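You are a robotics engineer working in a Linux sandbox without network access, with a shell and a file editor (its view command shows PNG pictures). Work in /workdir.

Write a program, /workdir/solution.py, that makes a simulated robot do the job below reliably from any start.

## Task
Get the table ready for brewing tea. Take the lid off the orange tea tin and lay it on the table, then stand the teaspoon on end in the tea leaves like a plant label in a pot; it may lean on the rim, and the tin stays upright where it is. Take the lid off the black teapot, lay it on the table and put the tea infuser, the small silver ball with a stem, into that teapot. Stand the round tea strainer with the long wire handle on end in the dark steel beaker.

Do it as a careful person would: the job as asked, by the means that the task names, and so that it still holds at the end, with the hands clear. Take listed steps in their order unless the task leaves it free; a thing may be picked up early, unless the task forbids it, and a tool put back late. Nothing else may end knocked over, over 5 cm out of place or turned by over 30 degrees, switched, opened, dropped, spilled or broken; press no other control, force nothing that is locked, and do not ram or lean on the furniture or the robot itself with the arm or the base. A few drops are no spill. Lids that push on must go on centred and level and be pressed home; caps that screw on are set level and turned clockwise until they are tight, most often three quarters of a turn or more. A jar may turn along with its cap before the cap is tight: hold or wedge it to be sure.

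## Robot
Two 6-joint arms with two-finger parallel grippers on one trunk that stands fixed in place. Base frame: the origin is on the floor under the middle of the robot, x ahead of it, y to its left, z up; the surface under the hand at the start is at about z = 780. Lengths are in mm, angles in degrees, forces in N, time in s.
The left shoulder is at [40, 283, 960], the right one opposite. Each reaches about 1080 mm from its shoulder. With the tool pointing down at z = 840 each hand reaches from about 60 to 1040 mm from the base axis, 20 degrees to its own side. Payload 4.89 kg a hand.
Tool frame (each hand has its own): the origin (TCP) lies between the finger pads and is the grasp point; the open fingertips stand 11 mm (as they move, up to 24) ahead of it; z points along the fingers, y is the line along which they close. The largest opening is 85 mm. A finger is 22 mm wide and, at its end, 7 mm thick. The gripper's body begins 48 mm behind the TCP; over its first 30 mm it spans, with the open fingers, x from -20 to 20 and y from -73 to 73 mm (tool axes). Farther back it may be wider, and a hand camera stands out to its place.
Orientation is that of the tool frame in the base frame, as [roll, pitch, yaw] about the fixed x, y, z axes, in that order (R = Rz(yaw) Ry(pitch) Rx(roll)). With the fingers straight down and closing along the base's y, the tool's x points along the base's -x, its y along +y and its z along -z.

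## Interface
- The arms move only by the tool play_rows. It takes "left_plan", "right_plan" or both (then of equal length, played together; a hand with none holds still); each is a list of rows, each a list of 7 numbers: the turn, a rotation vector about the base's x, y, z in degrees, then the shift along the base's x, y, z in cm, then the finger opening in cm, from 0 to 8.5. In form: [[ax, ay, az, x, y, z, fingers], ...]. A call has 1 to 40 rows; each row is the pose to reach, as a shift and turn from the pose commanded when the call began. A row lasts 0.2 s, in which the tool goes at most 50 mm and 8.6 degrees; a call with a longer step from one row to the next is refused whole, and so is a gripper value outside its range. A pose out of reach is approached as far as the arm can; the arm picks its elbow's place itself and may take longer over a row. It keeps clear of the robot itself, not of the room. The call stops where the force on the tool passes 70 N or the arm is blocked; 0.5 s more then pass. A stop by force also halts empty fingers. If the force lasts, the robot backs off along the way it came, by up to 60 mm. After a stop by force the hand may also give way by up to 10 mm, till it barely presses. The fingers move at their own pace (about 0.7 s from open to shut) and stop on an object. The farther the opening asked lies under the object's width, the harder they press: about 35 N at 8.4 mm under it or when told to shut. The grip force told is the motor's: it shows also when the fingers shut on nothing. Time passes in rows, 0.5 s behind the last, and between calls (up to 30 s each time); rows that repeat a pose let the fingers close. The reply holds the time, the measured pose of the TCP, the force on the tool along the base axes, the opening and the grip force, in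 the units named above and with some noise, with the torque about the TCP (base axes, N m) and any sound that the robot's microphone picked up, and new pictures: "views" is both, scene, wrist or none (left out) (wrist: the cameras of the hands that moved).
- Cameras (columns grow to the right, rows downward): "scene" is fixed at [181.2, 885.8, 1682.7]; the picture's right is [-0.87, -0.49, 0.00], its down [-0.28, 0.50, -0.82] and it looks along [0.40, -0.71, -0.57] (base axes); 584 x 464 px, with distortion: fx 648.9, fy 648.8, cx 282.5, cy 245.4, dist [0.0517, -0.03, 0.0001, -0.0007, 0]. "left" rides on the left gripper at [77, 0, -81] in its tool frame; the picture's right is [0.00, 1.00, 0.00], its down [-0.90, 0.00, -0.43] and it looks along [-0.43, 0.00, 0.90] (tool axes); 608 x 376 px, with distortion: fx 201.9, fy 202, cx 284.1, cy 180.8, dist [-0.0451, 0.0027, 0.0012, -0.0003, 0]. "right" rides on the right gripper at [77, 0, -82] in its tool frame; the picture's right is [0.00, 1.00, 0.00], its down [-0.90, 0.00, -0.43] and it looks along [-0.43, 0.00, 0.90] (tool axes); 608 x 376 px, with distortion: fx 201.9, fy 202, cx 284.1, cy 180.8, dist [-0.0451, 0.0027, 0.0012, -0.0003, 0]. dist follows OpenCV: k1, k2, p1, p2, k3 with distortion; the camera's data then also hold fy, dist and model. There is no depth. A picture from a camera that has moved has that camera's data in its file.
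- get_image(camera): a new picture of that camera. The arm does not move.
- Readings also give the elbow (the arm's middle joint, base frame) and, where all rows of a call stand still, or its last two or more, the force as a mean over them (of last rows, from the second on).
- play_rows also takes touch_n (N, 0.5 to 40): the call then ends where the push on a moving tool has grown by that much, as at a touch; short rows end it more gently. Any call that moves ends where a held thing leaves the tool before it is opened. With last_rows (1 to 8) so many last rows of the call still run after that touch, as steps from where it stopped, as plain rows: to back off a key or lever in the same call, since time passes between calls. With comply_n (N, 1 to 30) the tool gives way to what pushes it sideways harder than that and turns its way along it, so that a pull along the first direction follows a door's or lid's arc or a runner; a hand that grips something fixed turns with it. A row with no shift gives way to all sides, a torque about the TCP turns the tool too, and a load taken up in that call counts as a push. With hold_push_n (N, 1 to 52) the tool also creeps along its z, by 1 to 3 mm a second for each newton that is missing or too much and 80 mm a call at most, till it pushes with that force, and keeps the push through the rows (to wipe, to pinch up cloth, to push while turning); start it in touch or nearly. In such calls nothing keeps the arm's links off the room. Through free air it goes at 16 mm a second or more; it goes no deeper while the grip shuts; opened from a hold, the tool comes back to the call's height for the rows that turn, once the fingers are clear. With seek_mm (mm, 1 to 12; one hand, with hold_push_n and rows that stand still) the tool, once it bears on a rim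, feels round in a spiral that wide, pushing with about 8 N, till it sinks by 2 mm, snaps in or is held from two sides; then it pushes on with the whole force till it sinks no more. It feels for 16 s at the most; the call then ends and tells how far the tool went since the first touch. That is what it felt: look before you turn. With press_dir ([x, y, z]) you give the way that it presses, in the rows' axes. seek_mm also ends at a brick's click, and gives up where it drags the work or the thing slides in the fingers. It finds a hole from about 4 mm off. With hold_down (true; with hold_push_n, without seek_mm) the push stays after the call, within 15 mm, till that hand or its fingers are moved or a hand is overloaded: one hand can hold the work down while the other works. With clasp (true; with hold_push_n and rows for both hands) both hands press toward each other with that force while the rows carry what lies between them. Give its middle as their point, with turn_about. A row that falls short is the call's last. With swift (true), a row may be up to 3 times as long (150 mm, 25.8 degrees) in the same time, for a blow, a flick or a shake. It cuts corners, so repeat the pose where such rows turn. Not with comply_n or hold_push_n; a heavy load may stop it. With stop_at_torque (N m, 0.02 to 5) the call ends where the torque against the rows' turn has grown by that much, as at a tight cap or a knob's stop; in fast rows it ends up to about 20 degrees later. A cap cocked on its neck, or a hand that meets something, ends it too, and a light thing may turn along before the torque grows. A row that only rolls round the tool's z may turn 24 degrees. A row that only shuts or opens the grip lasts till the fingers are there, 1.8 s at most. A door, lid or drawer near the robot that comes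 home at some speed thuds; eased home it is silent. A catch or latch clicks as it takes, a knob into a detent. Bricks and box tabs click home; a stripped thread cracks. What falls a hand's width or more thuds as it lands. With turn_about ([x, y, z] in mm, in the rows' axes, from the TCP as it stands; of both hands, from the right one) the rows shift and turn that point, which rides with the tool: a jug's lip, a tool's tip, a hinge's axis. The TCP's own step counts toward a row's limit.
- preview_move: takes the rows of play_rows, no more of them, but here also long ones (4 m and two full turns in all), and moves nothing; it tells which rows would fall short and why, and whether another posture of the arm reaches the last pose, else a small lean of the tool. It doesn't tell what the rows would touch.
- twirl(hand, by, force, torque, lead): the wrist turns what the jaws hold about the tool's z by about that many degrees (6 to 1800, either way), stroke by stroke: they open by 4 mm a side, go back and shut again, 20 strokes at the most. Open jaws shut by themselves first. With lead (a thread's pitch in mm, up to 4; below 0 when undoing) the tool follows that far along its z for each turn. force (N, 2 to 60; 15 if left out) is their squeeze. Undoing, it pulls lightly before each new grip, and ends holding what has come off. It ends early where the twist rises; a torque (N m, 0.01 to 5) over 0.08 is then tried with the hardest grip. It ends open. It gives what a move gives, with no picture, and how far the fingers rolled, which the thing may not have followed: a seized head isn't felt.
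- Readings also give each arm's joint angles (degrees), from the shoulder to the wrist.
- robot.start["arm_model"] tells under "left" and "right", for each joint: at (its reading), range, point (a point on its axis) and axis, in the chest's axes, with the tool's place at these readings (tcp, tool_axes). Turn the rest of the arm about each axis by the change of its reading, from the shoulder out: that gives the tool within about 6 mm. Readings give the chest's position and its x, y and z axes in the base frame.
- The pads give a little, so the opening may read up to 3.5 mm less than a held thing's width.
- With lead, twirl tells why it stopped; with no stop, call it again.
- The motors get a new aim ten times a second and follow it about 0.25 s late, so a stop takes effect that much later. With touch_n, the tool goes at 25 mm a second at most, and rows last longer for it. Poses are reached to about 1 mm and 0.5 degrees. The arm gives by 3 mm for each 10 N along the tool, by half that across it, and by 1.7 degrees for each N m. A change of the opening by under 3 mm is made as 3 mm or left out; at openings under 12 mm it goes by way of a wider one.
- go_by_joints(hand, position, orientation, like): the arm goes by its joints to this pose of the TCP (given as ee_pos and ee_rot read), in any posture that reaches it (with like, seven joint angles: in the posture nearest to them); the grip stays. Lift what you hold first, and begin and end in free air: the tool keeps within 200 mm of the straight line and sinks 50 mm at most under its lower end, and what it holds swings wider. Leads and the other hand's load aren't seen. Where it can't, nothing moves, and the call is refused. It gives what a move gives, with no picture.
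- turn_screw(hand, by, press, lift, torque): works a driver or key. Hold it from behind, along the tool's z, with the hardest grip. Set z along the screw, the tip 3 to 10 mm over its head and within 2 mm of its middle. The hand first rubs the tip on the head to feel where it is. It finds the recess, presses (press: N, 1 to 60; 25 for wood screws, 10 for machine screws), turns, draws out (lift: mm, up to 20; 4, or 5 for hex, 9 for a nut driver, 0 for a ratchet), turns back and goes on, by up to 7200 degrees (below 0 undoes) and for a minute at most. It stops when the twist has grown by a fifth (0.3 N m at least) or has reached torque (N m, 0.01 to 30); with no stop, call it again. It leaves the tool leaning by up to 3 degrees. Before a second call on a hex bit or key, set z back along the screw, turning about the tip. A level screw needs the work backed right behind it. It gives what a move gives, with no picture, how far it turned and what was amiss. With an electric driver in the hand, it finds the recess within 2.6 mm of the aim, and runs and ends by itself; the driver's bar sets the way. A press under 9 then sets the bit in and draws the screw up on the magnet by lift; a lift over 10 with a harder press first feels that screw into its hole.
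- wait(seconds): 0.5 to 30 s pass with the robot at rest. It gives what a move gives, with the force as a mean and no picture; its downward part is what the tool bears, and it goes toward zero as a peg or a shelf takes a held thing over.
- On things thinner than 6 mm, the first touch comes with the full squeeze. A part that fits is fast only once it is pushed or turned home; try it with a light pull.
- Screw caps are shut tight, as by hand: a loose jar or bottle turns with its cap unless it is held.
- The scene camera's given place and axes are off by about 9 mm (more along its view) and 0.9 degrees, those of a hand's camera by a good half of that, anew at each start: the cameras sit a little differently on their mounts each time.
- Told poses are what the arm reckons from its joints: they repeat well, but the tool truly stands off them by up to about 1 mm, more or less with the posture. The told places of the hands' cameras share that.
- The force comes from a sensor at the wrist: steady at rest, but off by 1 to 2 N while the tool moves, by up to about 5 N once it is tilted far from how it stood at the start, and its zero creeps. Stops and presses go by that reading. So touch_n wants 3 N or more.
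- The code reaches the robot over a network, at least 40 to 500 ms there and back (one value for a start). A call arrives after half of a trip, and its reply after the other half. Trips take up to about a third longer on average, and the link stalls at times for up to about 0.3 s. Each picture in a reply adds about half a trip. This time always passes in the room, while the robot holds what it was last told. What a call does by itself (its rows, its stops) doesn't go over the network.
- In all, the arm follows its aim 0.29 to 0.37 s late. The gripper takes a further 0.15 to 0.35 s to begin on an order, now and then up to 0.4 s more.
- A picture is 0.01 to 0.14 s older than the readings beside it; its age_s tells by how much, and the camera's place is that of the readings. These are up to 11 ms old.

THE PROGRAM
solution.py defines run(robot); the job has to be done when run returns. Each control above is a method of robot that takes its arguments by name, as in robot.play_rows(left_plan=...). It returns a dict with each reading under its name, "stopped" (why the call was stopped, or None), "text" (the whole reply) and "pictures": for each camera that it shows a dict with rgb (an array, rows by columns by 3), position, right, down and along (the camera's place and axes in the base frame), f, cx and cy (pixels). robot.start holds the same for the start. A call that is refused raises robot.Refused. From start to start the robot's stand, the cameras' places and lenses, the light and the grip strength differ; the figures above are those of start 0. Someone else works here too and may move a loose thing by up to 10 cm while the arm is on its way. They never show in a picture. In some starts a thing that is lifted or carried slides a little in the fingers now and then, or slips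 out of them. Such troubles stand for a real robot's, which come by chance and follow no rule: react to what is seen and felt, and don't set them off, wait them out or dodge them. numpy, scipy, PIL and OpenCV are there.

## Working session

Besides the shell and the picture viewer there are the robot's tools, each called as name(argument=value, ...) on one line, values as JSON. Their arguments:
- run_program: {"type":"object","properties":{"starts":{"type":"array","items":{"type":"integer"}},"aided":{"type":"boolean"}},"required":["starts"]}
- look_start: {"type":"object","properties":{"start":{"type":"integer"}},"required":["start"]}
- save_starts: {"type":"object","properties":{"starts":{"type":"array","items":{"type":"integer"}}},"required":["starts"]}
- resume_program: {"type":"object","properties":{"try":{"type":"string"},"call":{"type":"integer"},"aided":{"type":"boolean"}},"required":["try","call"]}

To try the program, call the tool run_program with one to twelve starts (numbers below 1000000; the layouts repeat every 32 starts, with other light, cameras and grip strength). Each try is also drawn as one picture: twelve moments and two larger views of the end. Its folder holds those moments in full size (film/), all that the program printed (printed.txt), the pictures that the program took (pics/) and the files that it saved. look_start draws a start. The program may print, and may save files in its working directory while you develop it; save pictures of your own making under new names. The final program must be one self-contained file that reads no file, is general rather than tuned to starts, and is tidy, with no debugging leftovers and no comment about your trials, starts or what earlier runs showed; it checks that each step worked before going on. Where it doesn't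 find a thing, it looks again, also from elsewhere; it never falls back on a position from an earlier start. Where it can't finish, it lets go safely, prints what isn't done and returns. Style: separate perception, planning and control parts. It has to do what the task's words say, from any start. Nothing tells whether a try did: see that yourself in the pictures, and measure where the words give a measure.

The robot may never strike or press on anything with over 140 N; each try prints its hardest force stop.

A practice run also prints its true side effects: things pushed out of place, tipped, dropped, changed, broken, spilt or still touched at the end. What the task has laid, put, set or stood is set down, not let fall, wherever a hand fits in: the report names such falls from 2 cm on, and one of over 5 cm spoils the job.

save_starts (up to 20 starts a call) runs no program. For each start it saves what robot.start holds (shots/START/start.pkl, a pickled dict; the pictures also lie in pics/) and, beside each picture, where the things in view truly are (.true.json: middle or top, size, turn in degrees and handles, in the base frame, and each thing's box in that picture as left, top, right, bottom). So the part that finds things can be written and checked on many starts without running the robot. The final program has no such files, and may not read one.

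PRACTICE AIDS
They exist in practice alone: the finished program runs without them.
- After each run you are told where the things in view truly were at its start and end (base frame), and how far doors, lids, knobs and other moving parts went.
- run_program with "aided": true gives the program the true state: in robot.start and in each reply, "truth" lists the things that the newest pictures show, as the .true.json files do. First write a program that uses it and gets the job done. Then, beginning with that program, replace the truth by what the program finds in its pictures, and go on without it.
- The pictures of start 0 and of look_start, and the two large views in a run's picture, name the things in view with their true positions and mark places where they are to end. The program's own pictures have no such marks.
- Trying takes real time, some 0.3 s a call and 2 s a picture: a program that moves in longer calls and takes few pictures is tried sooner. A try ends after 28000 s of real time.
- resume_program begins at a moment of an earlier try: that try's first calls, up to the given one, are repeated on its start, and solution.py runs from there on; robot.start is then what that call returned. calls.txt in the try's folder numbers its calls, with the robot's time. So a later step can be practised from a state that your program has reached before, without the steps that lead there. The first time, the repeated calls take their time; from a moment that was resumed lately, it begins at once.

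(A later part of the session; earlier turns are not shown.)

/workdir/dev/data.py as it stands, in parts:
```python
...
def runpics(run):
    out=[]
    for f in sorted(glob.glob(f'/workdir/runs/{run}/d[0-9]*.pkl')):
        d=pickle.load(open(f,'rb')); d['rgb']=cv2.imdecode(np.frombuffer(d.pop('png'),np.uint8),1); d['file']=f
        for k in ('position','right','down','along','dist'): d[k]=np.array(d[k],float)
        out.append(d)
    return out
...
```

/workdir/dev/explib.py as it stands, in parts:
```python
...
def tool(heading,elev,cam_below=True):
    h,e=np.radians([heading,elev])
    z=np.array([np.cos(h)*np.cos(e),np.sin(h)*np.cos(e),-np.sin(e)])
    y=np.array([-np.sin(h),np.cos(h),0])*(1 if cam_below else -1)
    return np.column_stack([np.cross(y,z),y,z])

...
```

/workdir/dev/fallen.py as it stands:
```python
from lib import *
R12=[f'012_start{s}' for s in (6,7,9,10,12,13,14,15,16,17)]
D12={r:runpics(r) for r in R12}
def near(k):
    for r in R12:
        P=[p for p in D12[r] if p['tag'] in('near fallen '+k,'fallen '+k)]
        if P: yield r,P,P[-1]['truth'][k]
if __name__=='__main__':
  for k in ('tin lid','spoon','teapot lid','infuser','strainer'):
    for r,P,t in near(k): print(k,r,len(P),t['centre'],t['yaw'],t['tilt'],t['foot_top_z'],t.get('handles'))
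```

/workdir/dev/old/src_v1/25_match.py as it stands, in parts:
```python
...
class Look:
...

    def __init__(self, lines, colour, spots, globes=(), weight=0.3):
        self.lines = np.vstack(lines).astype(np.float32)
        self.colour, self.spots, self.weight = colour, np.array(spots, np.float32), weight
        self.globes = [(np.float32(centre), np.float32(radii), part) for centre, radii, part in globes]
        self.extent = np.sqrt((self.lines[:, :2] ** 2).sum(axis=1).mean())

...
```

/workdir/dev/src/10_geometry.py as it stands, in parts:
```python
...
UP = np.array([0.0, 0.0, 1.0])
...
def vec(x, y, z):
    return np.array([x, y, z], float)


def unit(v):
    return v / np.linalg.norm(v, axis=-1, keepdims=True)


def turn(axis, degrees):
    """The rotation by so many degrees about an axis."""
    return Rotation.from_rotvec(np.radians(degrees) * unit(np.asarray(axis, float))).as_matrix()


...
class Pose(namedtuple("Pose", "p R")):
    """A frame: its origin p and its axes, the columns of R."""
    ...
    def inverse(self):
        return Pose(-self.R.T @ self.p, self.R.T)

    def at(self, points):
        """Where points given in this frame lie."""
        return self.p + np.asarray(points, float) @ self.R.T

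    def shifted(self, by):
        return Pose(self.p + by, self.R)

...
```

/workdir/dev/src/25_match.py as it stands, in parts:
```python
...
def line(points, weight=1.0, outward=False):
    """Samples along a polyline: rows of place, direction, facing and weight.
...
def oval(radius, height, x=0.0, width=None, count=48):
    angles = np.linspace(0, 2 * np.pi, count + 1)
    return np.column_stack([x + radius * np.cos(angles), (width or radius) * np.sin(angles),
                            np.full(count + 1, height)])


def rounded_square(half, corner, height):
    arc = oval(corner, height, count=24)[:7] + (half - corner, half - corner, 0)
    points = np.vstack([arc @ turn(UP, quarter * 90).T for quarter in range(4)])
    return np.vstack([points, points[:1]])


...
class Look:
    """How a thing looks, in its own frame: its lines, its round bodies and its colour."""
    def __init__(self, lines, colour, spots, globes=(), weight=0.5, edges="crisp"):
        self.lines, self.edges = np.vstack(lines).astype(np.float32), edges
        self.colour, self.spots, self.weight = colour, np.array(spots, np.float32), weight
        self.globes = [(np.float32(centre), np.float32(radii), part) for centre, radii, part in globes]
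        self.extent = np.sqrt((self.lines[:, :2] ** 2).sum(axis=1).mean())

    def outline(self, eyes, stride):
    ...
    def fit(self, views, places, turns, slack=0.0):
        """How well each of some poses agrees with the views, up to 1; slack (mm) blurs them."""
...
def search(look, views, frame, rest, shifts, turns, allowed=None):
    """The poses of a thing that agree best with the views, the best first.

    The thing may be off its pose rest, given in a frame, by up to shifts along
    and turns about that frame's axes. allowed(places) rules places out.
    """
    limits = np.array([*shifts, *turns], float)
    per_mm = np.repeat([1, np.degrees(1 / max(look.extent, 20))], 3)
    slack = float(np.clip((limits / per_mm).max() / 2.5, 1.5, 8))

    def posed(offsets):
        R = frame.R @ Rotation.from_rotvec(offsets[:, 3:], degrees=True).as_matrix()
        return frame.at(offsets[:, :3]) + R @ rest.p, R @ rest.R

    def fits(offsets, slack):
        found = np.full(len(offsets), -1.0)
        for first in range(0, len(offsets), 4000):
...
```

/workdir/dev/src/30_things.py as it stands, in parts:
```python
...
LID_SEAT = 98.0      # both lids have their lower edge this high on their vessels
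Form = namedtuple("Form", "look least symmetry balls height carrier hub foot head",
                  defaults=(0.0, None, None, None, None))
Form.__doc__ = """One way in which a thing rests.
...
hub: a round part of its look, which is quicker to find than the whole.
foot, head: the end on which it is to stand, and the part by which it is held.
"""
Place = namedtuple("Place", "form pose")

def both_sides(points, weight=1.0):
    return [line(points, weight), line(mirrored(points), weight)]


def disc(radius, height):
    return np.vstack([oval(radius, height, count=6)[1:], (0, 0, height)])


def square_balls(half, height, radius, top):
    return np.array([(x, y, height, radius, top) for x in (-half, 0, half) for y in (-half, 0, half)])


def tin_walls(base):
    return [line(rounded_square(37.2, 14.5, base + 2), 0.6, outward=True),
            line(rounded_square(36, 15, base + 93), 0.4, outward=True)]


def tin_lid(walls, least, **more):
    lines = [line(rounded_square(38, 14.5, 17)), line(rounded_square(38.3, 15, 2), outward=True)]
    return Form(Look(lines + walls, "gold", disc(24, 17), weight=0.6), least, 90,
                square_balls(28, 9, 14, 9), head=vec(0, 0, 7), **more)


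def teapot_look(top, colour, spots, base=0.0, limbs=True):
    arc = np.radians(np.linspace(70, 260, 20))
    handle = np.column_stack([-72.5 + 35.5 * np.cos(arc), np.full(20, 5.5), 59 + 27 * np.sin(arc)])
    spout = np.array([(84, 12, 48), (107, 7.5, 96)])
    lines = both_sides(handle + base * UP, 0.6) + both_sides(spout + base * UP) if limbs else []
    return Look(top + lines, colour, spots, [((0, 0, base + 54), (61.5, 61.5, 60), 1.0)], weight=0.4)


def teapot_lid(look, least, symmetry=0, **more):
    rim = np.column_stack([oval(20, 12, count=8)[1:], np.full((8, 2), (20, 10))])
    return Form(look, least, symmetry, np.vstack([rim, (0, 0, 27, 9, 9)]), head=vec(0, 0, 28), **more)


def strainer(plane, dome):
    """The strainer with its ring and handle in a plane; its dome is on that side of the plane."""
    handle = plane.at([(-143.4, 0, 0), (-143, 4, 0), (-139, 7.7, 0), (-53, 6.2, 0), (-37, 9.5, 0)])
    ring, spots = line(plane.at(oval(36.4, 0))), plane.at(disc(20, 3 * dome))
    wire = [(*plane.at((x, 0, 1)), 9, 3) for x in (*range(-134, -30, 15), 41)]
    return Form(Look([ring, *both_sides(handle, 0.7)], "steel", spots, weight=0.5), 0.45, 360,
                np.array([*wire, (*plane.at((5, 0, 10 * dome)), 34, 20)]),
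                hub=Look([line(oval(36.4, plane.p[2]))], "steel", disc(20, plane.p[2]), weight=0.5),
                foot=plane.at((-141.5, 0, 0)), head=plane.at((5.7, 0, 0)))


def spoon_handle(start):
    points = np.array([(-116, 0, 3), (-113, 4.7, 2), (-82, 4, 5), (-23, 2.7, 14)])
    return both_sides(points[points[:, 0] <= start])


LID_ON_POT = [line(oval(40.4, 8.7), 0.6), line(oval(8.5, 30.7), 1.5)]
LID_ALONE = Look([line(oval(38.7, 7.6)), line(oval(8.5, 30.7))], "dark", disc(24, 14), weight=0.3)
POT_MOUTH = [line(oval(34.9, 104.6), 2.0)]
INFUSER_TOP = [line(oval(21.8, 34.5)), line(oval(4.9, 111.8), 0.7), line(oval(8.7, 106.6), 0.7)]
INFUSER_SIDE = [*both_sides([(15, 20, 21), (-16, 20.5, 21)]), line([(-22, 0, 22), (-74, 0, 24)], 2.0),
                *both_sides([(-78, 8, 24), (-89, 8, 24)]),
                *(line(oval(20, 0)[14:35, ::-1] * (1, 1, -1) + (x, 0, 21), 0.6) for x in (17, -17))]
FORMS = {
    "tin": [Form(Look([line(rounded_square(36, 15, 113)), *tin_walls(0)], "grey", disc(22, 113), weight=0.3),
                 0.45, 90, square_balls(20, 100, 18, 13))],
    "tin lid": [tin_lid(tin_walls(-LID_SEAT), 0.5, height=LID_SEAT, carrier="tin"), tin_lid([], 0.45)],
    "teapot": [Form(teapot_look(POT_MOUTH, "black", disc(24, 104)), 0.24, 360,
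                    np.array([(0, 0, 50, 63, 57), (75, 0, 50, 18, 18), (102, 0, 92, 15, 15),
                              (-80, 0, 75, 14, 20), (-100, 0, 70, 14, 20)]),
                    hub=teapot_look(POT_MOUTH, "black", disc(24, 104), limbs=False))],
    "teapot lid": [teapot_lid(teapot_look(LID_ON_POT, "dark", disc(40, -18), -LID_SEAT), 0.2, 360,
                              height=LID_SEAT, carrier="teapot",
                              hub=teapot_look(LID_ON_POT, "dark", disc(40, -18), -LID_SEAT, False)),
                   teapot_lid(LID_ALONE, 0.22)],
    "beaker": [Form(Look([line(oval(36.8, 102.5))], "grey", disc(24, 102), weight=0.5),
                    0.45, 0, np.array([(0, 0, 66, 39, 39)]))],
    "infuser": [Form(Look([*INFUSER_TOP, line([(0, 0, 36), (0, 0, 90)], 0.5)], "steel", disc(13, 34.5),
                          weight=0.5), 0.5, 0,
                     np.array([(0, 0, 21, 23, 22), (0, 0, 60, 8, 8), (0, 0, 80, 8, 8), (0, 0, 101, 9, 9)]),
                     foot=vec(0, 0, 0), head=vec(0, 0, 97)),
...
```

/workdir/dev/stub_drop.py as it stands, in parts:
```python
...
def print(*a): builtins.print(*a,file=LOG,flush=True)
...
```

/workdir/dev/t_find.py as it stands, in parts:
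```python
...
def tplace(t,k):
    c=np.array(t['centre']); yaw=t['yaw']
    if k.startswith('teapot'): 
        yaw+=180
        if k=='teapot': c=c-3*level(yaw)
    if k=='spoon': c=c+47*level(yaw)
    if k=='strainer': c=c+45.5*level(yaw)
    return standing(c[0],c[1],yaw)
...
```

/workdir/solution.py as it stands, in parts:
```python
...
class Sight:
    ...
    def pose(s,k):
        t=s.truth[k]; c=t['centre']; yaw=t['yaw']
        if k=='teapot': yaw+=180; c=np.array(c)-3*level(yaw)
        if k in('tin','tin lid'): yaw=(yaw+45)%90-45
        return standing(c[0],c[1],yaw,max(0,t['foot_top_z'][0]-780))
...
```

```bash
cd /workdir/dev && cp old/src_v1/25_match.py src/25_match.py && python - <<'E'
s=open('src/25_match.py').read()
s=s.replace("globes=(), weight=0.3):","globes=(), weight=0.5):")
s=s.replace("""        self.extent = np.sqrt((self.lines[:, :2] ** 2).sum(axis=1).mean())
""","")
s=s.replace("""    per_mm = np.repeat([1, np.degrees(1 / max(look.extent, 20))], 3)
""","""    squares = (rest.at(look.lines[:, :3]) ** 2).mean(axis=0)
    per_mm = np.r_[1, 1, 1, np.degrees(1 / np.maximum(np.sqrt(squares.sum() - squares), 20))]
""")
open('src/25_match.py','w').write(s)
s=open('src/30_things.py').read()
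s=s.replace('''Form = namedtuple("Form", "look least symmetry balls height carrier hub foot head",
                  defaults=(0.0, None, None, None, None))''','''Form = namedtuple("Form", "look least symmetry balls height carrier hub foot head top",
                  defaults=(0.0, None, None, None, None, None))''')
s=s.replace('''by which it is held.
''','''by which it is held.
top: the look of the part that shows when it stands in its vessel.
''')
s=s.replace('''def teapot_look(top, colour, spots, base=0.0, limbs=True):
    arc = np.radians(np.linspace(70, 260, 20))
    handle = np.column_stack([-72.5 + 35.5 * np.cos(arc), np.full(20, 5.5), 59 + 27 * np.sin(arc)])
    spout = np.array([(84, 12, 48), (107, 7.5, 96)])
    lines = both_sides(handle + base * UP, 0.6) + both_sides(spout + base * UP) if limbs else []
    return Look(top + lines, colour, spots, [((0, 0, base + 54), (61.5, 61.5, 60), 1.0)], weight=0.4)
''','''def shut_teapot_look(limbs):
    """The teapot with its lid on, in the lid's frame; with or without its handle and spout."""
    arc = np.radians(np.linspace(70, 260, 20))
    handle = np.column_stack([-72.5 + 35.5 * np.cos(arc), np.full(20, 5.5), -39 + 27 * np.sin(arc)])
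    lines = [line(oval(40.4, 8.7), 0.6), line(oval(8.5, 30.7), 1.5)]
    if limbs:
        lines += both_sides(handle, 0.6) + both_sides([(84, 12, -50), (107, 7.5, -2)])
    return Look(lines, "dark", disc(40, -18), [((0, 0, -44), (61.5, 61.5, 60), 1.0)], weight=0.4)
''')
i=s.index('def strainer('); 
s=s[:i]+'''def strainer(plane, dome):
    """The strainer with its ring and handle in a plane; its dome is on that side of the plane."""
    handle = plane.at([(-143.4, 0, 0), (-143, 4, 0), (-139, 7.7, 0), (-53, 6.2, 0), (-37, 9.5, 0)])
    ring, mesh = line(plane.at(oval(36.4, 0))), plane.at(disc(20, 3 * dome))
    wire = [(*plane.at((x, 0, 1)), 9, 3) for x in (*range(-134, -30, 15), 41)]
    return Form(Look([ring, *both_sides(handle, 0.7)], "steel", mesh), 0.42, 360,
                np.array([*wire, (*plane.at((5, 0, 10 * dome)), 34, 20)]),
                hub=Look([line(oval(36.4, plane.p[2]))], "steel", disc(20, plane.p[2])),
                foot=plane.at((-141.5, 0, 0)), head=plane.at((5.7, 0, 0)),
                top=Look([ring], "grey", mesh, weight=0.3))


def infuser(look, least, symmetry, foot, axis):
    """The infuser with its stem along an axis from its foot."""
    balls = [(*(foot + along * axis), radius, radius - 1)
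             for along, radius in ((20, 23), (58, 8), (78, 8), (101, 9))]
    knob = Look([line([foot + 80 * axis, foot + 92 * axis], 0.5)], "dark", [foot + 103 * axis],
                [(foot + 103 * axis, (8.7, 8.7, 8.7), 1.0)], weight=0)
    return Form(look, least, symmetry, np.array(balls), foot=foot, head=foot + 101 * axis, top=knob)


def spoon():
    handle = [(-116, 0, 3), (-113, 4.7, 2), (-88, 4.1, 4.4), (-23, 2.7, 14)]
    spots = [(-105, 0, 3), (-67, 0, 7), (-11, 0, 9), (1, 6, 9), (1, -6, 9), (13, 0, 9)]
    balls = [(x, 0, 6, 8, 6) for x in range(-109, -22, 14)] + [(x, 0, 7, 15, 7) for x in (-9, 8)]
    return Form(Look([line(oval(21.3, 12, width=14.9)), *both_sides(handle)], "grey", spots), 0.45, 360,
                np.array(balls), foot=vec(23, 0, 7), head=vec(-90, 0, 4),
                top=Look(both_sides(handle[:3]), "grey", spots[:1], weight=0))


INFUSER_TOP = [line(oval(21.8, 34.5)), line(oval(4.9, 111.8), 0.7), line(oval(8.7, 106.6), 0.7),
               line([(0, 0, 36), (0, 0, 90)], 0.5)]
INFUSER_SIDE = [*both_sides([(15, 20, 21), (-16, 20.5, 21)]), line([(-22, 0, 22), (-74, 0, 24)], 2.0),
                *both_sides([(-78, 8, 24), (-89, 8, 24)]),
                *(line(oval(20, 0)[14:35, ::-1] * (1, 1, -1) + (x, 0, 21), 0.6) for x in (17, -17))]
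FORMS = {
    "tin": [Form(Look([line(rounded_square(36, 15, 113)), *tin_walls(0)], "grey", disc(22, 113)),
                 0.42, 90, square_balls(20, 100, 18, 13))],
    "tin lid": [tin_lid(tin_walls(-LID_SEAT), height=LID_SEAT, carrier="tin"), tin_lid([])],
    "teapot": [Form(Look([line(oval(34.9, 104.6))], "black", disc(24, 104)), 0.35, 0,
                    np.array([(0, 0, 50, 63, 57), (75, 0, 50, 18, 18), (102, 0, 92, 15, 15),
                              (-80, 0, 75, 14, 20), (-100, 0, 70, 14, 20)]))],
    "teapot lid": [teapot_lid(shut_teapot_look(limbs=True), 360, height=LID_SEAT, carrier="teapot",
                              hub=shut_teapot_look(limbs=False)),
                   teapot_lid(Look([line(oval(38.7, 7.6)), line(oval(8.5, 30.7))], "dark",
                                   disc(24, 14), weight=0.3), 0)],
    "beaker": [Form(Look([line(oval(36.8, 102.5))], "grey", disc(24, 102)), 0.45, 0,
                    np.array([(0, 0, 66, 39, 39)]))],
    "infuser": [infuser(Look(INFUSER_TOP, "steel", disc(13, 34.5)), 0.45, 0, vec(0, 0, 0), UP),
                infuser(Look(INFUSER_SIDE, "steel", disc(10, 36)), 0.5, 360,
                        vec(17.5, 0, 21), unit(vec(-1, 0, 0.03)))],
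    "strainer": [strainer(Pose(vec(0, 0, 35.6), turn((0, 1, 0), -14)), dome=-1),
                 strainer(Pose(vec(0, 0, 2.5), np.eye(3)), dome=1)],
    "spoon": [spoon()],
}
'''
s=s.replace("def tin_lid(walls, least, **more):","def tin_lid(walls, **more):").replace("weight=0.6), least, 90,","weight=0.6), 0.42, 90,")
s=s.replace("def teapot_lid(look, least, symmetry=0, **more):","def teapot_lid(look, symmetry, **more):").replace("return Form(look, least, symmetry, np.vstack([rim,","return Form(look, 0.2, symmetry, np.vstack([rim,")
open('src/30_things.py','w').write(s)
E
cat > t_hand.py <<'E'
from t_find import *
def ofit(L,V,T): return L.fit(V,T.p[None],T.R[None])[0]
res={}
for r in RUNS:
    P=runpics(r)
    if not any(p['tag']=='stood strainer' for p in P): continue
    # cross fits
    for tg in ('inspect tin lid','hover lid','at lid','inspect tin','over tin','in tin'):
        p=tag(P,tg); v=mk(p); T=tplace(p['truth']['tin'],'tin')
        res.setdefault('tin open/shut '+tg,[]).append([search(f.look,[v],T.shifted(f.height*UP),HERE,(6,6,0),(0,0,5))[0].fit for f in (FORMS['tin'][0],FORMS['tin lid'][0])])
    for tg in ('over teapot','infuser in','released infuser'):
        p=tag(P,tg); v=mk(p); T=tplace(p['truth']['teapot'],'teapot'); m=search(FORMS['teapot'][0].look,[v],T,HERE,(10,10,0),(0,0,0))[0]
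        res.setdefault('pot '+tg,[]).append([m.fit,*(m.pose.p-T.p)[:2]])
    for k,tags,cen,ves,rel in (('spoon',('lifted spoon','over tin','in tin'),(-47,0,7),'tin',('planted','released spoon')),('infuser',('lifted infuser','over teapot'),(0,0,55),'teapot',('infuser in','released infuser')),('strainer',('lifted strainer','over beaker'),(-45.5,0,24),'beaker',('strainer leant','released strainer'))):
        f=FORMS[k][0]; p=[p for p in P if p['tag']=='at '+k][-1]; v=mk(p); held=v.tool.inverse()@tplace(p['truth'][k],k)
        for tg in tags:
            p=tag(P,tg); v=mk(p); m=search(f.look,[v],v.tool,held,(10,0,10),(0,14,0))[0]
            tc=np.array(p['truth'][k]['centre']); new=v.tool.inverse()@m.pose
            res.setdefault('held '+tg,[]).append([m.fit,ofit(f.look,[v],v.tool@held),*(v.tool.R.T@(m.pose.at(cen)-tc))[::2],*(v.tool.R.T@((v.tool@held).at(cen)-tc))[::2],*(new.at(f.foot)-held.at(f.foot))[::2]])
        T=mk(tag(P,rel[0])).tool@held; foot=Pose(T.at(f.foot),np.eye(3)); V=[mk(tag(P,rel[1]))]
        row=[]
        for VV in (V,V+[mk(tag(P,'inspect tin',n=1))] if k=='spoon' else V+[mk(tag(P,'stood strainer'))] if k=='strainer' else V):
          for off in (0,70,-70):
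            t=time.time()
            row.append(search(f.top,VV,foot.shifted(off*V[0].tool.R[:,1]),foot.inverse()@T,(0,0,0),(15,15,35))[0].fit)
        res.setdefault('stands '+k,[]).append(row)
for k,a in res.items():
    a=np.array(a)
    if k.startswith('held'): print(k); print(a.round(2))
    else: print(k,'min',a.min(0),'max',a.max(0))
E
python t_hand.py
```

```text
tin open/shut inspect tin lid min [0.29 0.7 ] max [0.4 0.8]
tin open/shut hover lid min [0.32 0.73] max [0.35 0.82]
tin open/shut at lid min [0.27 0.7 ] max [0.36 0.78]
tin open/shut inspect tin min [0.66 0.23] max [0.84 0.28]
tin open/shut over tin min [0.46 0.19] max [0.57 0.24]
tin open/shut in tin min [0.45 0.21] max [0.64 0.26]
pot over teapot min [ 0.37 -4.08 -1.58] max [0.46 1.25 1.25]
pot infuser in min [ 0.48 -2.   -2.5 ] max [0.68 0.5  1.25]
pot released infuser min [ 0.59 -0.5  -1.  ] max [0.65 1.   1.  ]
held lifted spoon
[[ 0.49  0.42 -1.45  9.3   0.2  -0.11 -0.76  8.12]
 [ 0.56  0.53 -2.19  8.25 -0.05  0.18  0.57  3.88]
 [ 0.55  0.54  2.26  0.9   0.01 -0.36 -0.26  4.64]
 [ 0.48  0.47 -0.99  1.81  0.4  -0.11 -0.43  0.51]
 [ 0.51  0.51 -1.63  7.96  0.2  -0.11  0.89  3.89]
 [ 0.57  0.55 -3.76  5.31  0.1  -0.2  -0.7   0.6 ]
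 [ 0.52  0.52 -1.77  8.32  0.    0.    0.6   4.68]
 [ 0.54  0.5  -0.22  9.49  0.29  0.05  0.33  8.2 ]]
held over tin
[[ 0.51  0.38 -2.49 10.53  0.63 -0.64 -7.42 16.67]
 [ 0.43  0.41 -1.3   8.62  0.84  0.12  0.01  5.23]
 [ 0.35  0.34 -2.34  8.25 -0.99 -0.    1.15  4.43]
 [ 0.48  0.46 -2.56  8.68  0.47 -0.34 -4.04 10.41]
 [ 0.37  0.3  -2.61 10.5   0.61 -1.4  -6.59 16.32]
 [ 0.5   0.45 -1.01  1.69  1.52 -0.74  0.01 -1.44]
 [ 0.48  0.44 -3.83  9.05 -0.9  -0.95 -4.6  12.31]
 [ 0.48  0.41  0.68 10.7   0.5   0.44 -0.23 10.84]]
held in tin
[[ 0.44  0.39 -0.71  0.66  0.67  0.03  2.32 -5.21]
 [ 0.42  0.36 -2.71  7.7   0.98  0.71  0.29  0.58]
 [ 0.39  0.35 -3.2   5.96 -0.51  0.35  2.77 -3.65]
 [ 0.47  0.44 -3.19  5.93  0.34 -0.43  1.07 -1.17]
 [ 0.36  0.35 -3.68  4.65  0.72 -1.2   0.61 -2.43]
 [ 0.39  0.33  2.31 -2.92  1.7  -0.28  4.7  -9.16]
 [ 0.32  0.32 -4.12  6.   -0.41 -0.6  -1.45  3.14]
 [ 0.47  0.41 -1.27  3.9   0.72  0.46  5.   -9.12]]
stands spoon min [0.6  0.11 0.55 0.54 0.22 0.32] max [0.83 0.12 0.64 0.67 0.35 0.59]
held lifted infuser
[[ 0.73  0.73 -0.57  0.78  0.2  -0.4  -1.1   1.18]
 [ 0.76  0.74 -1.95  2.55  0.5   0.1  -2.45  2.45]
 [ 0.75  0.74 -0.48  0.49  0.3  -0.3  -0.95  0.79]
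 [ 0.73  0.72 -0.68  0.78  0.3  -0.4  -0.98  1.18]
 [ 0.73  0.72 -1.    3.37  0.4   0.4  -1.07  2.97]
 [ 0.75  0.74 -0.59  0.78  0.4  -0.4  -0.99  1.18]
 [ 0.74  0.72 -1.16  0.85  0.2  -0.   -1.8   0.85]
 [ 0.76  0.75 -0.78  1.88  0.2  -0.3  -1.15  2.18]]
held over teapot
[[ 0.62  0.61 -1.16  1.69 -0.2   0.   -0.73  1.69]
 [ 0.64  0.59 -3.09  7.8  -0.61  1.5  -5.95  6.18]
 [ 0.6   0.58 -0.1   7.65  0.4   1.3  -7.26  5.94]
 [ 0.6   0.57 -3.9   6.57 -0.4   0.7  -2.32  5.86]
 [ 0.59  0.55 -1.57  3.86  0.3  -0.6  -1.2   4.45]
 [ 0.63  0.63 -1.82  7.46  0.2   0.2  -5.99  7.11]
 [ 0.61  0.58 -2.09  1.89 -0.7  -1.2  -1.33  3.09]
 [ 0.64  0.61 -2.74  8.97 -0.3  -0.9  -6.25  9.73]]
stands infuser min [0.53 0.37 0.37 0.53 0.37 0.37] max [0.62 0.43 0.46 0.62 0.43 0.46]
held lifted strainer
[[ 0.72  0.71 -0.82 -0.31 -0.21 -0.23 -0.21 -0.5 ]
 [ 0.68  0.68 -0.63  1.46  0.44 -0.31 -0.27  0.93]
 [ 0.69  0.63  1.14  1.53  0.6  -0.24  0.94  1.34]
 [ 0.61  0.44  1.5   1.25  0.55 -0.95  1.74  1.37]
 [ 0.61  0.58 -1.21  2.62  0.58 -1.   -2.2   4.04]
 [ 0.56  0.47 -1.3   3.46 -0.08 -1.22 -0.29  3.7 ]
 [ 0.67  0.66  0.25  0.04  0.25 -0.43  0.6  -0.16]
 [ 0.75  0.74 -0.85  2.02  0.24 -0.21 -1.9   3.05]]
held over beaker
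[[  0.67   0.57  -2.44   4.31   0.87  -0.96 -10.6   12.12]
 [  0.68   0.54  -3.23   4.48   0.23  -1.31 -10.99  12.82]
 [  0.71   0.68  -3.35   4.    -0.35  -0.51 -11.32  12.24]
 [  0.61   0.49  -3.67   6.39   1.05  -0.85 -22.42  21.55]
 [  0.58   0.46  -7.34   9.29  -0.14  -2.32 -10.12  14.55]
 [  0.51   0.34  -4.05   6.94   0.56  -1.57 -10.91  14.44]
 [  0.69   0.65  -2.66   3.34   0.39  -0.93 -10.07  10.85]
 [  0.66   0.56  -5.16   9.53   0.05  -1.06 -10.95  16.01]]
stands strainer min [0.6  0.14 0.24 0.66 0.17 0.17] max [0.72 0.17 0.31 0.75 0.21 0.22]
```

```bash
cd /workdir/dev && grep -h "in hand" ../runs/011_*/printed.txt ../runs/010*/printed.txt ../runs/009*/printed.txt | awk '{$1=$1};1' | grep -E "lifted|over" | cut -d: -f2 | sed 's/ tcp.*//; s/yaw [-0-9.]* //' | sed 's/ w .*//' | sort | uniq -c | sort -k2,3 -k1,1nr | awk '$1<=2' | head -70; cat > t_hand2.py <<'E'
from t_find import *
def ofit(L,V,T,s=0): return L.fit(V,T.p[None],T.R[None],s)[0]
res={}
for r in RUNS:
    P=runpics(r)
    if not any(p['tag']=='stood strainer' for p in P): continue
    for k,tags in (('spoon',('lifted spoon','over tin','in tin')),('infuser',('lifted infuser','over teapot')),('strainer',('lifted strainer','over beaker'))):
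        f=FORMS[k][0]; p=[p for p in P if p['tag']=='at '+k][-1]; v=mk(p); held=v.tool.inverse()@tplace(p['truth'][k],k)
        head=held.at(f.head if k!='spoon' else (-84,0,4)); ax=unit(held.at(f.foot)-head); y=vec(0,1,0); x=np.cross(y,ax); x=unit(x)
        F=Pose(head,np.column_stack([x,np.cross(ax,x),ax]))
        for tg in tags:
            p=tag(P,tg); v=mk(p); row=[]
            for dz,th in ((0,0),(4,10),(-5,-10)):
                G=F@Pose(vec(0,0,dz),turn(y,th))
                m=search(f.look,[v],v.tool@G,F.inverse()@held,(0,0,12),(0,20,0))[0]; new=v.tool.inverse()@m.pose
                e=F.R.T@(new.at(f.foot)-held.at(f.foot))
                row+= [m.fit,ofit(f.look,[v],v.tool@G@F.inverse()@held),e[0],e[2]]
            res.setdefault('held '+tg,[]).append(row)
for k,a in res.items(): print(k); print(np.array(a).round(2))
E
python t_hand2.py
```

```text
      2  infuser in hand [-0. -0. 62.] tilt 0
      2  infuser in hand [-1. 0. 62.] tilt 0
      1  infuser in hand [ 0. -0. 60.] tilt 0
      1  infuser in hand [ 0. -0. 62.] tilt 0
      1  infuser in hand [ 0. -0. 63.] tilt 0
      1  infuser in hand [ 0. 0. 61.] tilt 0
      1  infuser in hand [ 0. 0. 62.] tilt 0
      1  infuser in hand [ 1. -0. 63.] tilt 0
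      1  infuser in hand [ 1. 0. 61.] tilt 0
      1  infuser in hand [-0. -0. 60.] tilt 0
      1  infuser in hand [-0. 0. 61.] tilt 0
      1  infuser in hand [-0. 1. 62.] tilt 1
      1  infuser in hand [-1. -1. 61.] tilt 0
      1  infuser in hand [-1. 0. 61.] tilt 1
      2  spoon in hand [26. -0. 41.] tilt 0
      2  spoon in hand [26. -1. 42.] tilt 92
      1  spoon in hand [24. -0. 42.] tilt 92
      1  spoon in hand [25. -1. 41.] tilt 92
      1  spoon in hand [25. -1. 42.] tilt 0
      1  spoon in hand [25. 0. 42.] tilt 0
      1  spoon in hand [25. 0. 43.] tilt 92
      1  spoon in hand [25. 1. 41.] tilt 92
      1  spoon in hand [25. 1. 44.] tilt 93
      1  spoon in hand [26. -0. 42.] tilt 0
      1  spoon in hand [26. 0. 42.] tilt 1
      1  spoon in hand [26. 0. 42.] tilt 2
      1  spoon in hand [26. 1. 43.] tilt 2
      1  spoon in hand [27. 0. 44.] tilt 91
      2  strainer in hand [37. 0. 40.] tilt 76
      2  strainer in hand [38. -1. 40.] tilt 76
      2  strainer in hand [38. 1. 40.] tilt 76
      1  strainer in hand [37. -0. 39.] tilt 0
      1  strainer in hand [37. -0. 39.] tilt 1
      1  strainer in hand [37. -0. 40.] tilt 76
      1  strainer in hand [38. -0. 40.] tilt 0
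      1  strainer in hand [38. -0. 40.] tilt 1
      1  strainer in hand [38. -1. 39.] tilt 0
      1  strainer in hand [38. 0. 38.] tilt 0
      1  strainer in hand [38. 0. 39.] tilt 0
      1  strainer in hand [39. -0. 39.] tilt 76
      1  strainer in hand [39. -1. 40.] tilt 3
      2  teapot lid in hand [ 0. 0. 29.] tilt 0
      2  teapot lid in hand [ 0. 1. 30.] tilt 0
      1  teapot lid in hand [ 0. -1. 28.] tilt 1
      1  teapot lid in hand [ 0. -1. 30.] tilt 0
      1  teapot lid in hand [ 1. -0. 28.] tilt 0
      1  teapot lid in hand [ 2. -0. 28.] tilt 0
      1  teapot lid in hand [ 2. 0. 27.] tilt 0
      1  teapot lid in hand [ 5. -0. 26.] tilt 0
      1  teapot lid in hand [ 5. -1. 26.] tilt 0
      1  teapot lid in hand [-0. -0. 29.] tilt 0
      1  teapot lid in hand [-0. -0. 30.] tilt 0
      1  teapot lid in hand [-0. 0. 29.] tilt 0
      1  teapot lid in hand [-0. 2. 30.] tilt 0
      1  teapot lid in hand [-1. -0. 30.] tilt 0
      2  tin lid in hand [ 0. -0. 6.] tilt 0
      1  tin lid in hand [ 0. -0. 10.] tilt 0
      1  tin lid in hand [ 0. -1. 7.] tilt 0
      1  tin lid in hand [-0. -1. 6.] tilt 0
      1  tin lid in hand [-0. -1. 7.] tilt 0
      1  tin lid in hand [-0. 1. 6.] tilt 0
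      1  tin lid in hand [0. 0. 5.] tilt 0
      1  tin lid in hand [0. 1. 6.] tilt 0
      1  tin lid in hand [1. 0. 5.] tilt 0
      1  tin lid in hand [1. 0. 6.] tilt 0
held lifted spoon
[[ 0.43  0.42 -3.26  0.95  0.44  0.2  -3.95  0.99  0.44  0.23 -3.54  0.88]
 [ 0.54  0.53  0.12 -0.25  0.54  0.29  0.02 -0.19  0.54  0.29 -0.11 -0.08]
 [ 0.54  0.54 -1.4   0.74  0.55  0.34 -0.83  0.31  0.55  0.3  -0.62  0.17]
 [ 0.48  0.47  1.4  -1.76  0.48  0.3   1.62 -1.69  0.48  0.24  1.08 -1.57]
 [ 0.51  0.51 -0.47  0.5   0.51  0.36 -0.32  0.55  0.51  0.24 -0.24  0.66]
 [ 0.57  0.55 -2.33  0.22  0.57  0.32 -2.64  0.53  0.58  0.3  -3.03  0.64]
 [ 0.52  0.52  1.86 -1.02  0.52  0.29  1.66 -1.45  0.52  0.26  2.01 -1.59]
 [ 0.55  0.5  -5.    2.88  0.55  0.3  -5.    2.91  0.55  0.28 -4.82  2.82]]
held over tin
[[  0.49   0.38 -16.7    0.69   0.5    0.17 -13.73   0.71   0.5    0.19 -14.86   1.02]
 [  0.44   0.41 -10.23   0.51   0.42   0.16  -2.6    0.78   0.46   0.19 -14.39   1.08]
 [  0.38   0.34 -10.23   7.26   0.37   0.16  -8.45   6.82   0.37   0.13  -6.91   6.71]
 [  0.5    0.46 -10.57   0.48   0.5    0.23  -9.35   0.44   0.5    0.19  -9.59   0.57]
 [  0.36   0.3  -15.77   1.33   0.36   0.13 -15.75   1.4    0.36   0.16 -15.91   1.64]
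 [  0.47   0.45  -3.61   1.19   0.47   0.21  -3.44   1.25   0.47   0.21  -4.05   1.11]
 [  0.5    0.44  -9.77   0.55   0.5    0.19  -9.58   0.42   0.5    0.17 -10.1    0.78]
 [  0.46   0.41  -6.86   3.53   0.45   0.18  -6.73   3.54   0.46   0.17  -7.87   4.17]]
held in tin
[[ 0.42  0.39  6.28 -1.43  0.44  0.22 14.05 -5.25  0.43  0.17 13.39 -5.12]
 [ 0.4   0.36  0.93 -1.25  0.4   0.16  0.82 -0.94  0.4   0.14  0.88 -1.07]
 [ 0.39  0.35  6.98 -2.23  0.39  0.22  7.04 -2.21  0.39  0.16  6.59 -2.04]
 [ 0.45  0.44  3.72 -1.81  0.46  0.16  3.48 -1.76  0.46  0.17  3.8  -1.89]
 [ 0.37  0.35  1.86 -1.52  0.37  0.15  2.13 -1.46  0.37  0.13  1.89 -1.58]
 [ 0.38  0.33 10.11 -1.23  0.38  0.28 10.16 -1.24  0.38  0.17 10.08 -1.12]
 [ 0.33  0.32 10.46 -1.76  0.34  0.24 10.65 -1.8   0.34  0.14 -2.38 -1.07]
 [ 0.45  0.41  9.3  -1.65  0.45  0.2   9.61 -1.69  0.45  0.18  9.24 -1.52]]
held lifted infuser
[[ 0.73  0.73 -0.73  0.4   0.73  0.1  -0.84  0.92  0.73  0.07 -1.35  1.8 ]
 [ 0.76  0.74 -0.88 -0.69  0.76  0.07 -1.7   0.19  0.76  0.1  -1.59  0.68]
 [ 0.75  0.74 -0.73  0.17  0.75  0.1  -0.74  0.64  0.75  0.09 -1.28  1.44]
 [ 0.72  0.72 -0.29 -0.28  0.73  0.1  -0.74  0.64  0.73  0.1  -1.31  1.58]
 [ 0.73  0.72 -0.73  1.08  0.73  0.12 -0.76  1.37  0.73  0.07 -1.04  2.56]
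 [ 0.75  0.74 -0.44 -0.    0.75  0.11 -0.74  0.64  0.75  0.1  -0.75  0.91]
 [ 0.74  0.72 -1.32 -0.24  0.74  0.08 -1.66  0.41  0.74  0.09 -1.63  0.91]
 [ 0.76  0.75 -0.88  0.91  0.76  0.13 -1.02  1.53  0.76  0.06 -1.08  2.78]]
held over teapot
[[ 0.61  0.61 -0.    0.23  0.61  0.11 -6.39  8.31  0.62  0.12 -0.92  1.89]
 [ 0.64  0.59 -6.46  7.02  0.64  0.06 -6.14  6.42  0.62  0.16 -0.2  -0.52]
 [ 0.61  0.58 -6.46  7.93  0.61  0.07 -5.78  6.8   0.6   0.11 -0.6   0.1 ]
 [ 0.58  0.57 -0.   -0.45  0.57  0.07 -5.63  7.7   0.59  0.1  -0.32  0.99]
 [ 0.58  0.55  0.    1.82  0.59  0.1  -6.23  9.2   0.57  0.08  0.28  1.71]
 [ 0.63  0.63 -0.44 -0.23  0.64  0.11 -0.48  0.47  0.64  0.13 -1.02  1.64]
 [ 0.61  0.58 -7.34  9.69  0.61  0.1  -6.79  8.5   0.61  0.09 -1.6   3.23]
 [ 0.65  0.61 -0.    2.05  0.65  0.11 -0.14  2.35  0.55  0.08  5.11 -5.8 ]]
held lifted strainer
[[  0.71   0.71  -2.96  -0.28   0.72   0.33  -0.29  -0.43   0.72   0.39   0.22  -0.57]
 [  0.68   0.68   0.51  -0.25   0.66   0.33 -17.17   0.83   0.68   0.38  -4.32  -0.12]
 [  0.68   0.63   0.     0.75   0.66   0.33 -25.43   2.5    0.69   0.33  -0.68   1.65]
 [  0.61   0.44 -15.3    2.7    0.61   0.32 -14.87   2.76   0.61   0.25  -4.81   2.59]
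 [  0.6    0.58  -4.45   0.93   0.59   0.3  -10.32   1.21   0.61   0.35  -4.54   1.11]
 [  0.5    0.47 -23.6    0.35   0.5    0.28 -18.17   0.47   0.5    0.24  -3.24   2.13]
 [  0.67   0.66   0.99  -0.     0.67   0.29 -25.56   1.76   0.67   0.35   1.08   0.16]
 [  0.74   0.74  -0.49  -0.     0.75   0.35  -0.59   0.55   0.75   0.36  -3.47   0.64]]
held over beaker
[[  0.66   0.57 -16.75   0.54   0.67   0.34 -16.21   0.69   0.66   0.38 -15.92   0.66]
 [  0.67   0.54 -20.66   0.54   0.68   0.37 -17.15   0.83   0.66   0.4   -6.05   1.07]
 [  0.7    0.68 -13.81   0.35   0.69   0.35 -12.85   0.53   0.69   0.38  -8.9    0.45]
 [  0.59   0.49 -14.8    1.25   0.58   0.32 -14.69   1.09   0.58   0.29 -31.73   2.27]
 [  0.53   0.46 -50.35  -2.88   0.57   0.33 -18.89   1.82   0.54   0.3  -32.75  -0.5 ]
 [  0.48   0.34 -46.14  -1.67   0.47   0.27 -25.78   0.53   0.49   0.24 -31.4    0.3 ]
 [  0.69   0.65 -14.8    0.25   0.69   0.3  -14.82   0.35   0.68   0.38 -14.86   0.26]
 [  0.64   0.56 -17.26   0.99   0.64   0.35 -17.1    1.07   0.64   0.32 -16.95   0.8 ]]
```

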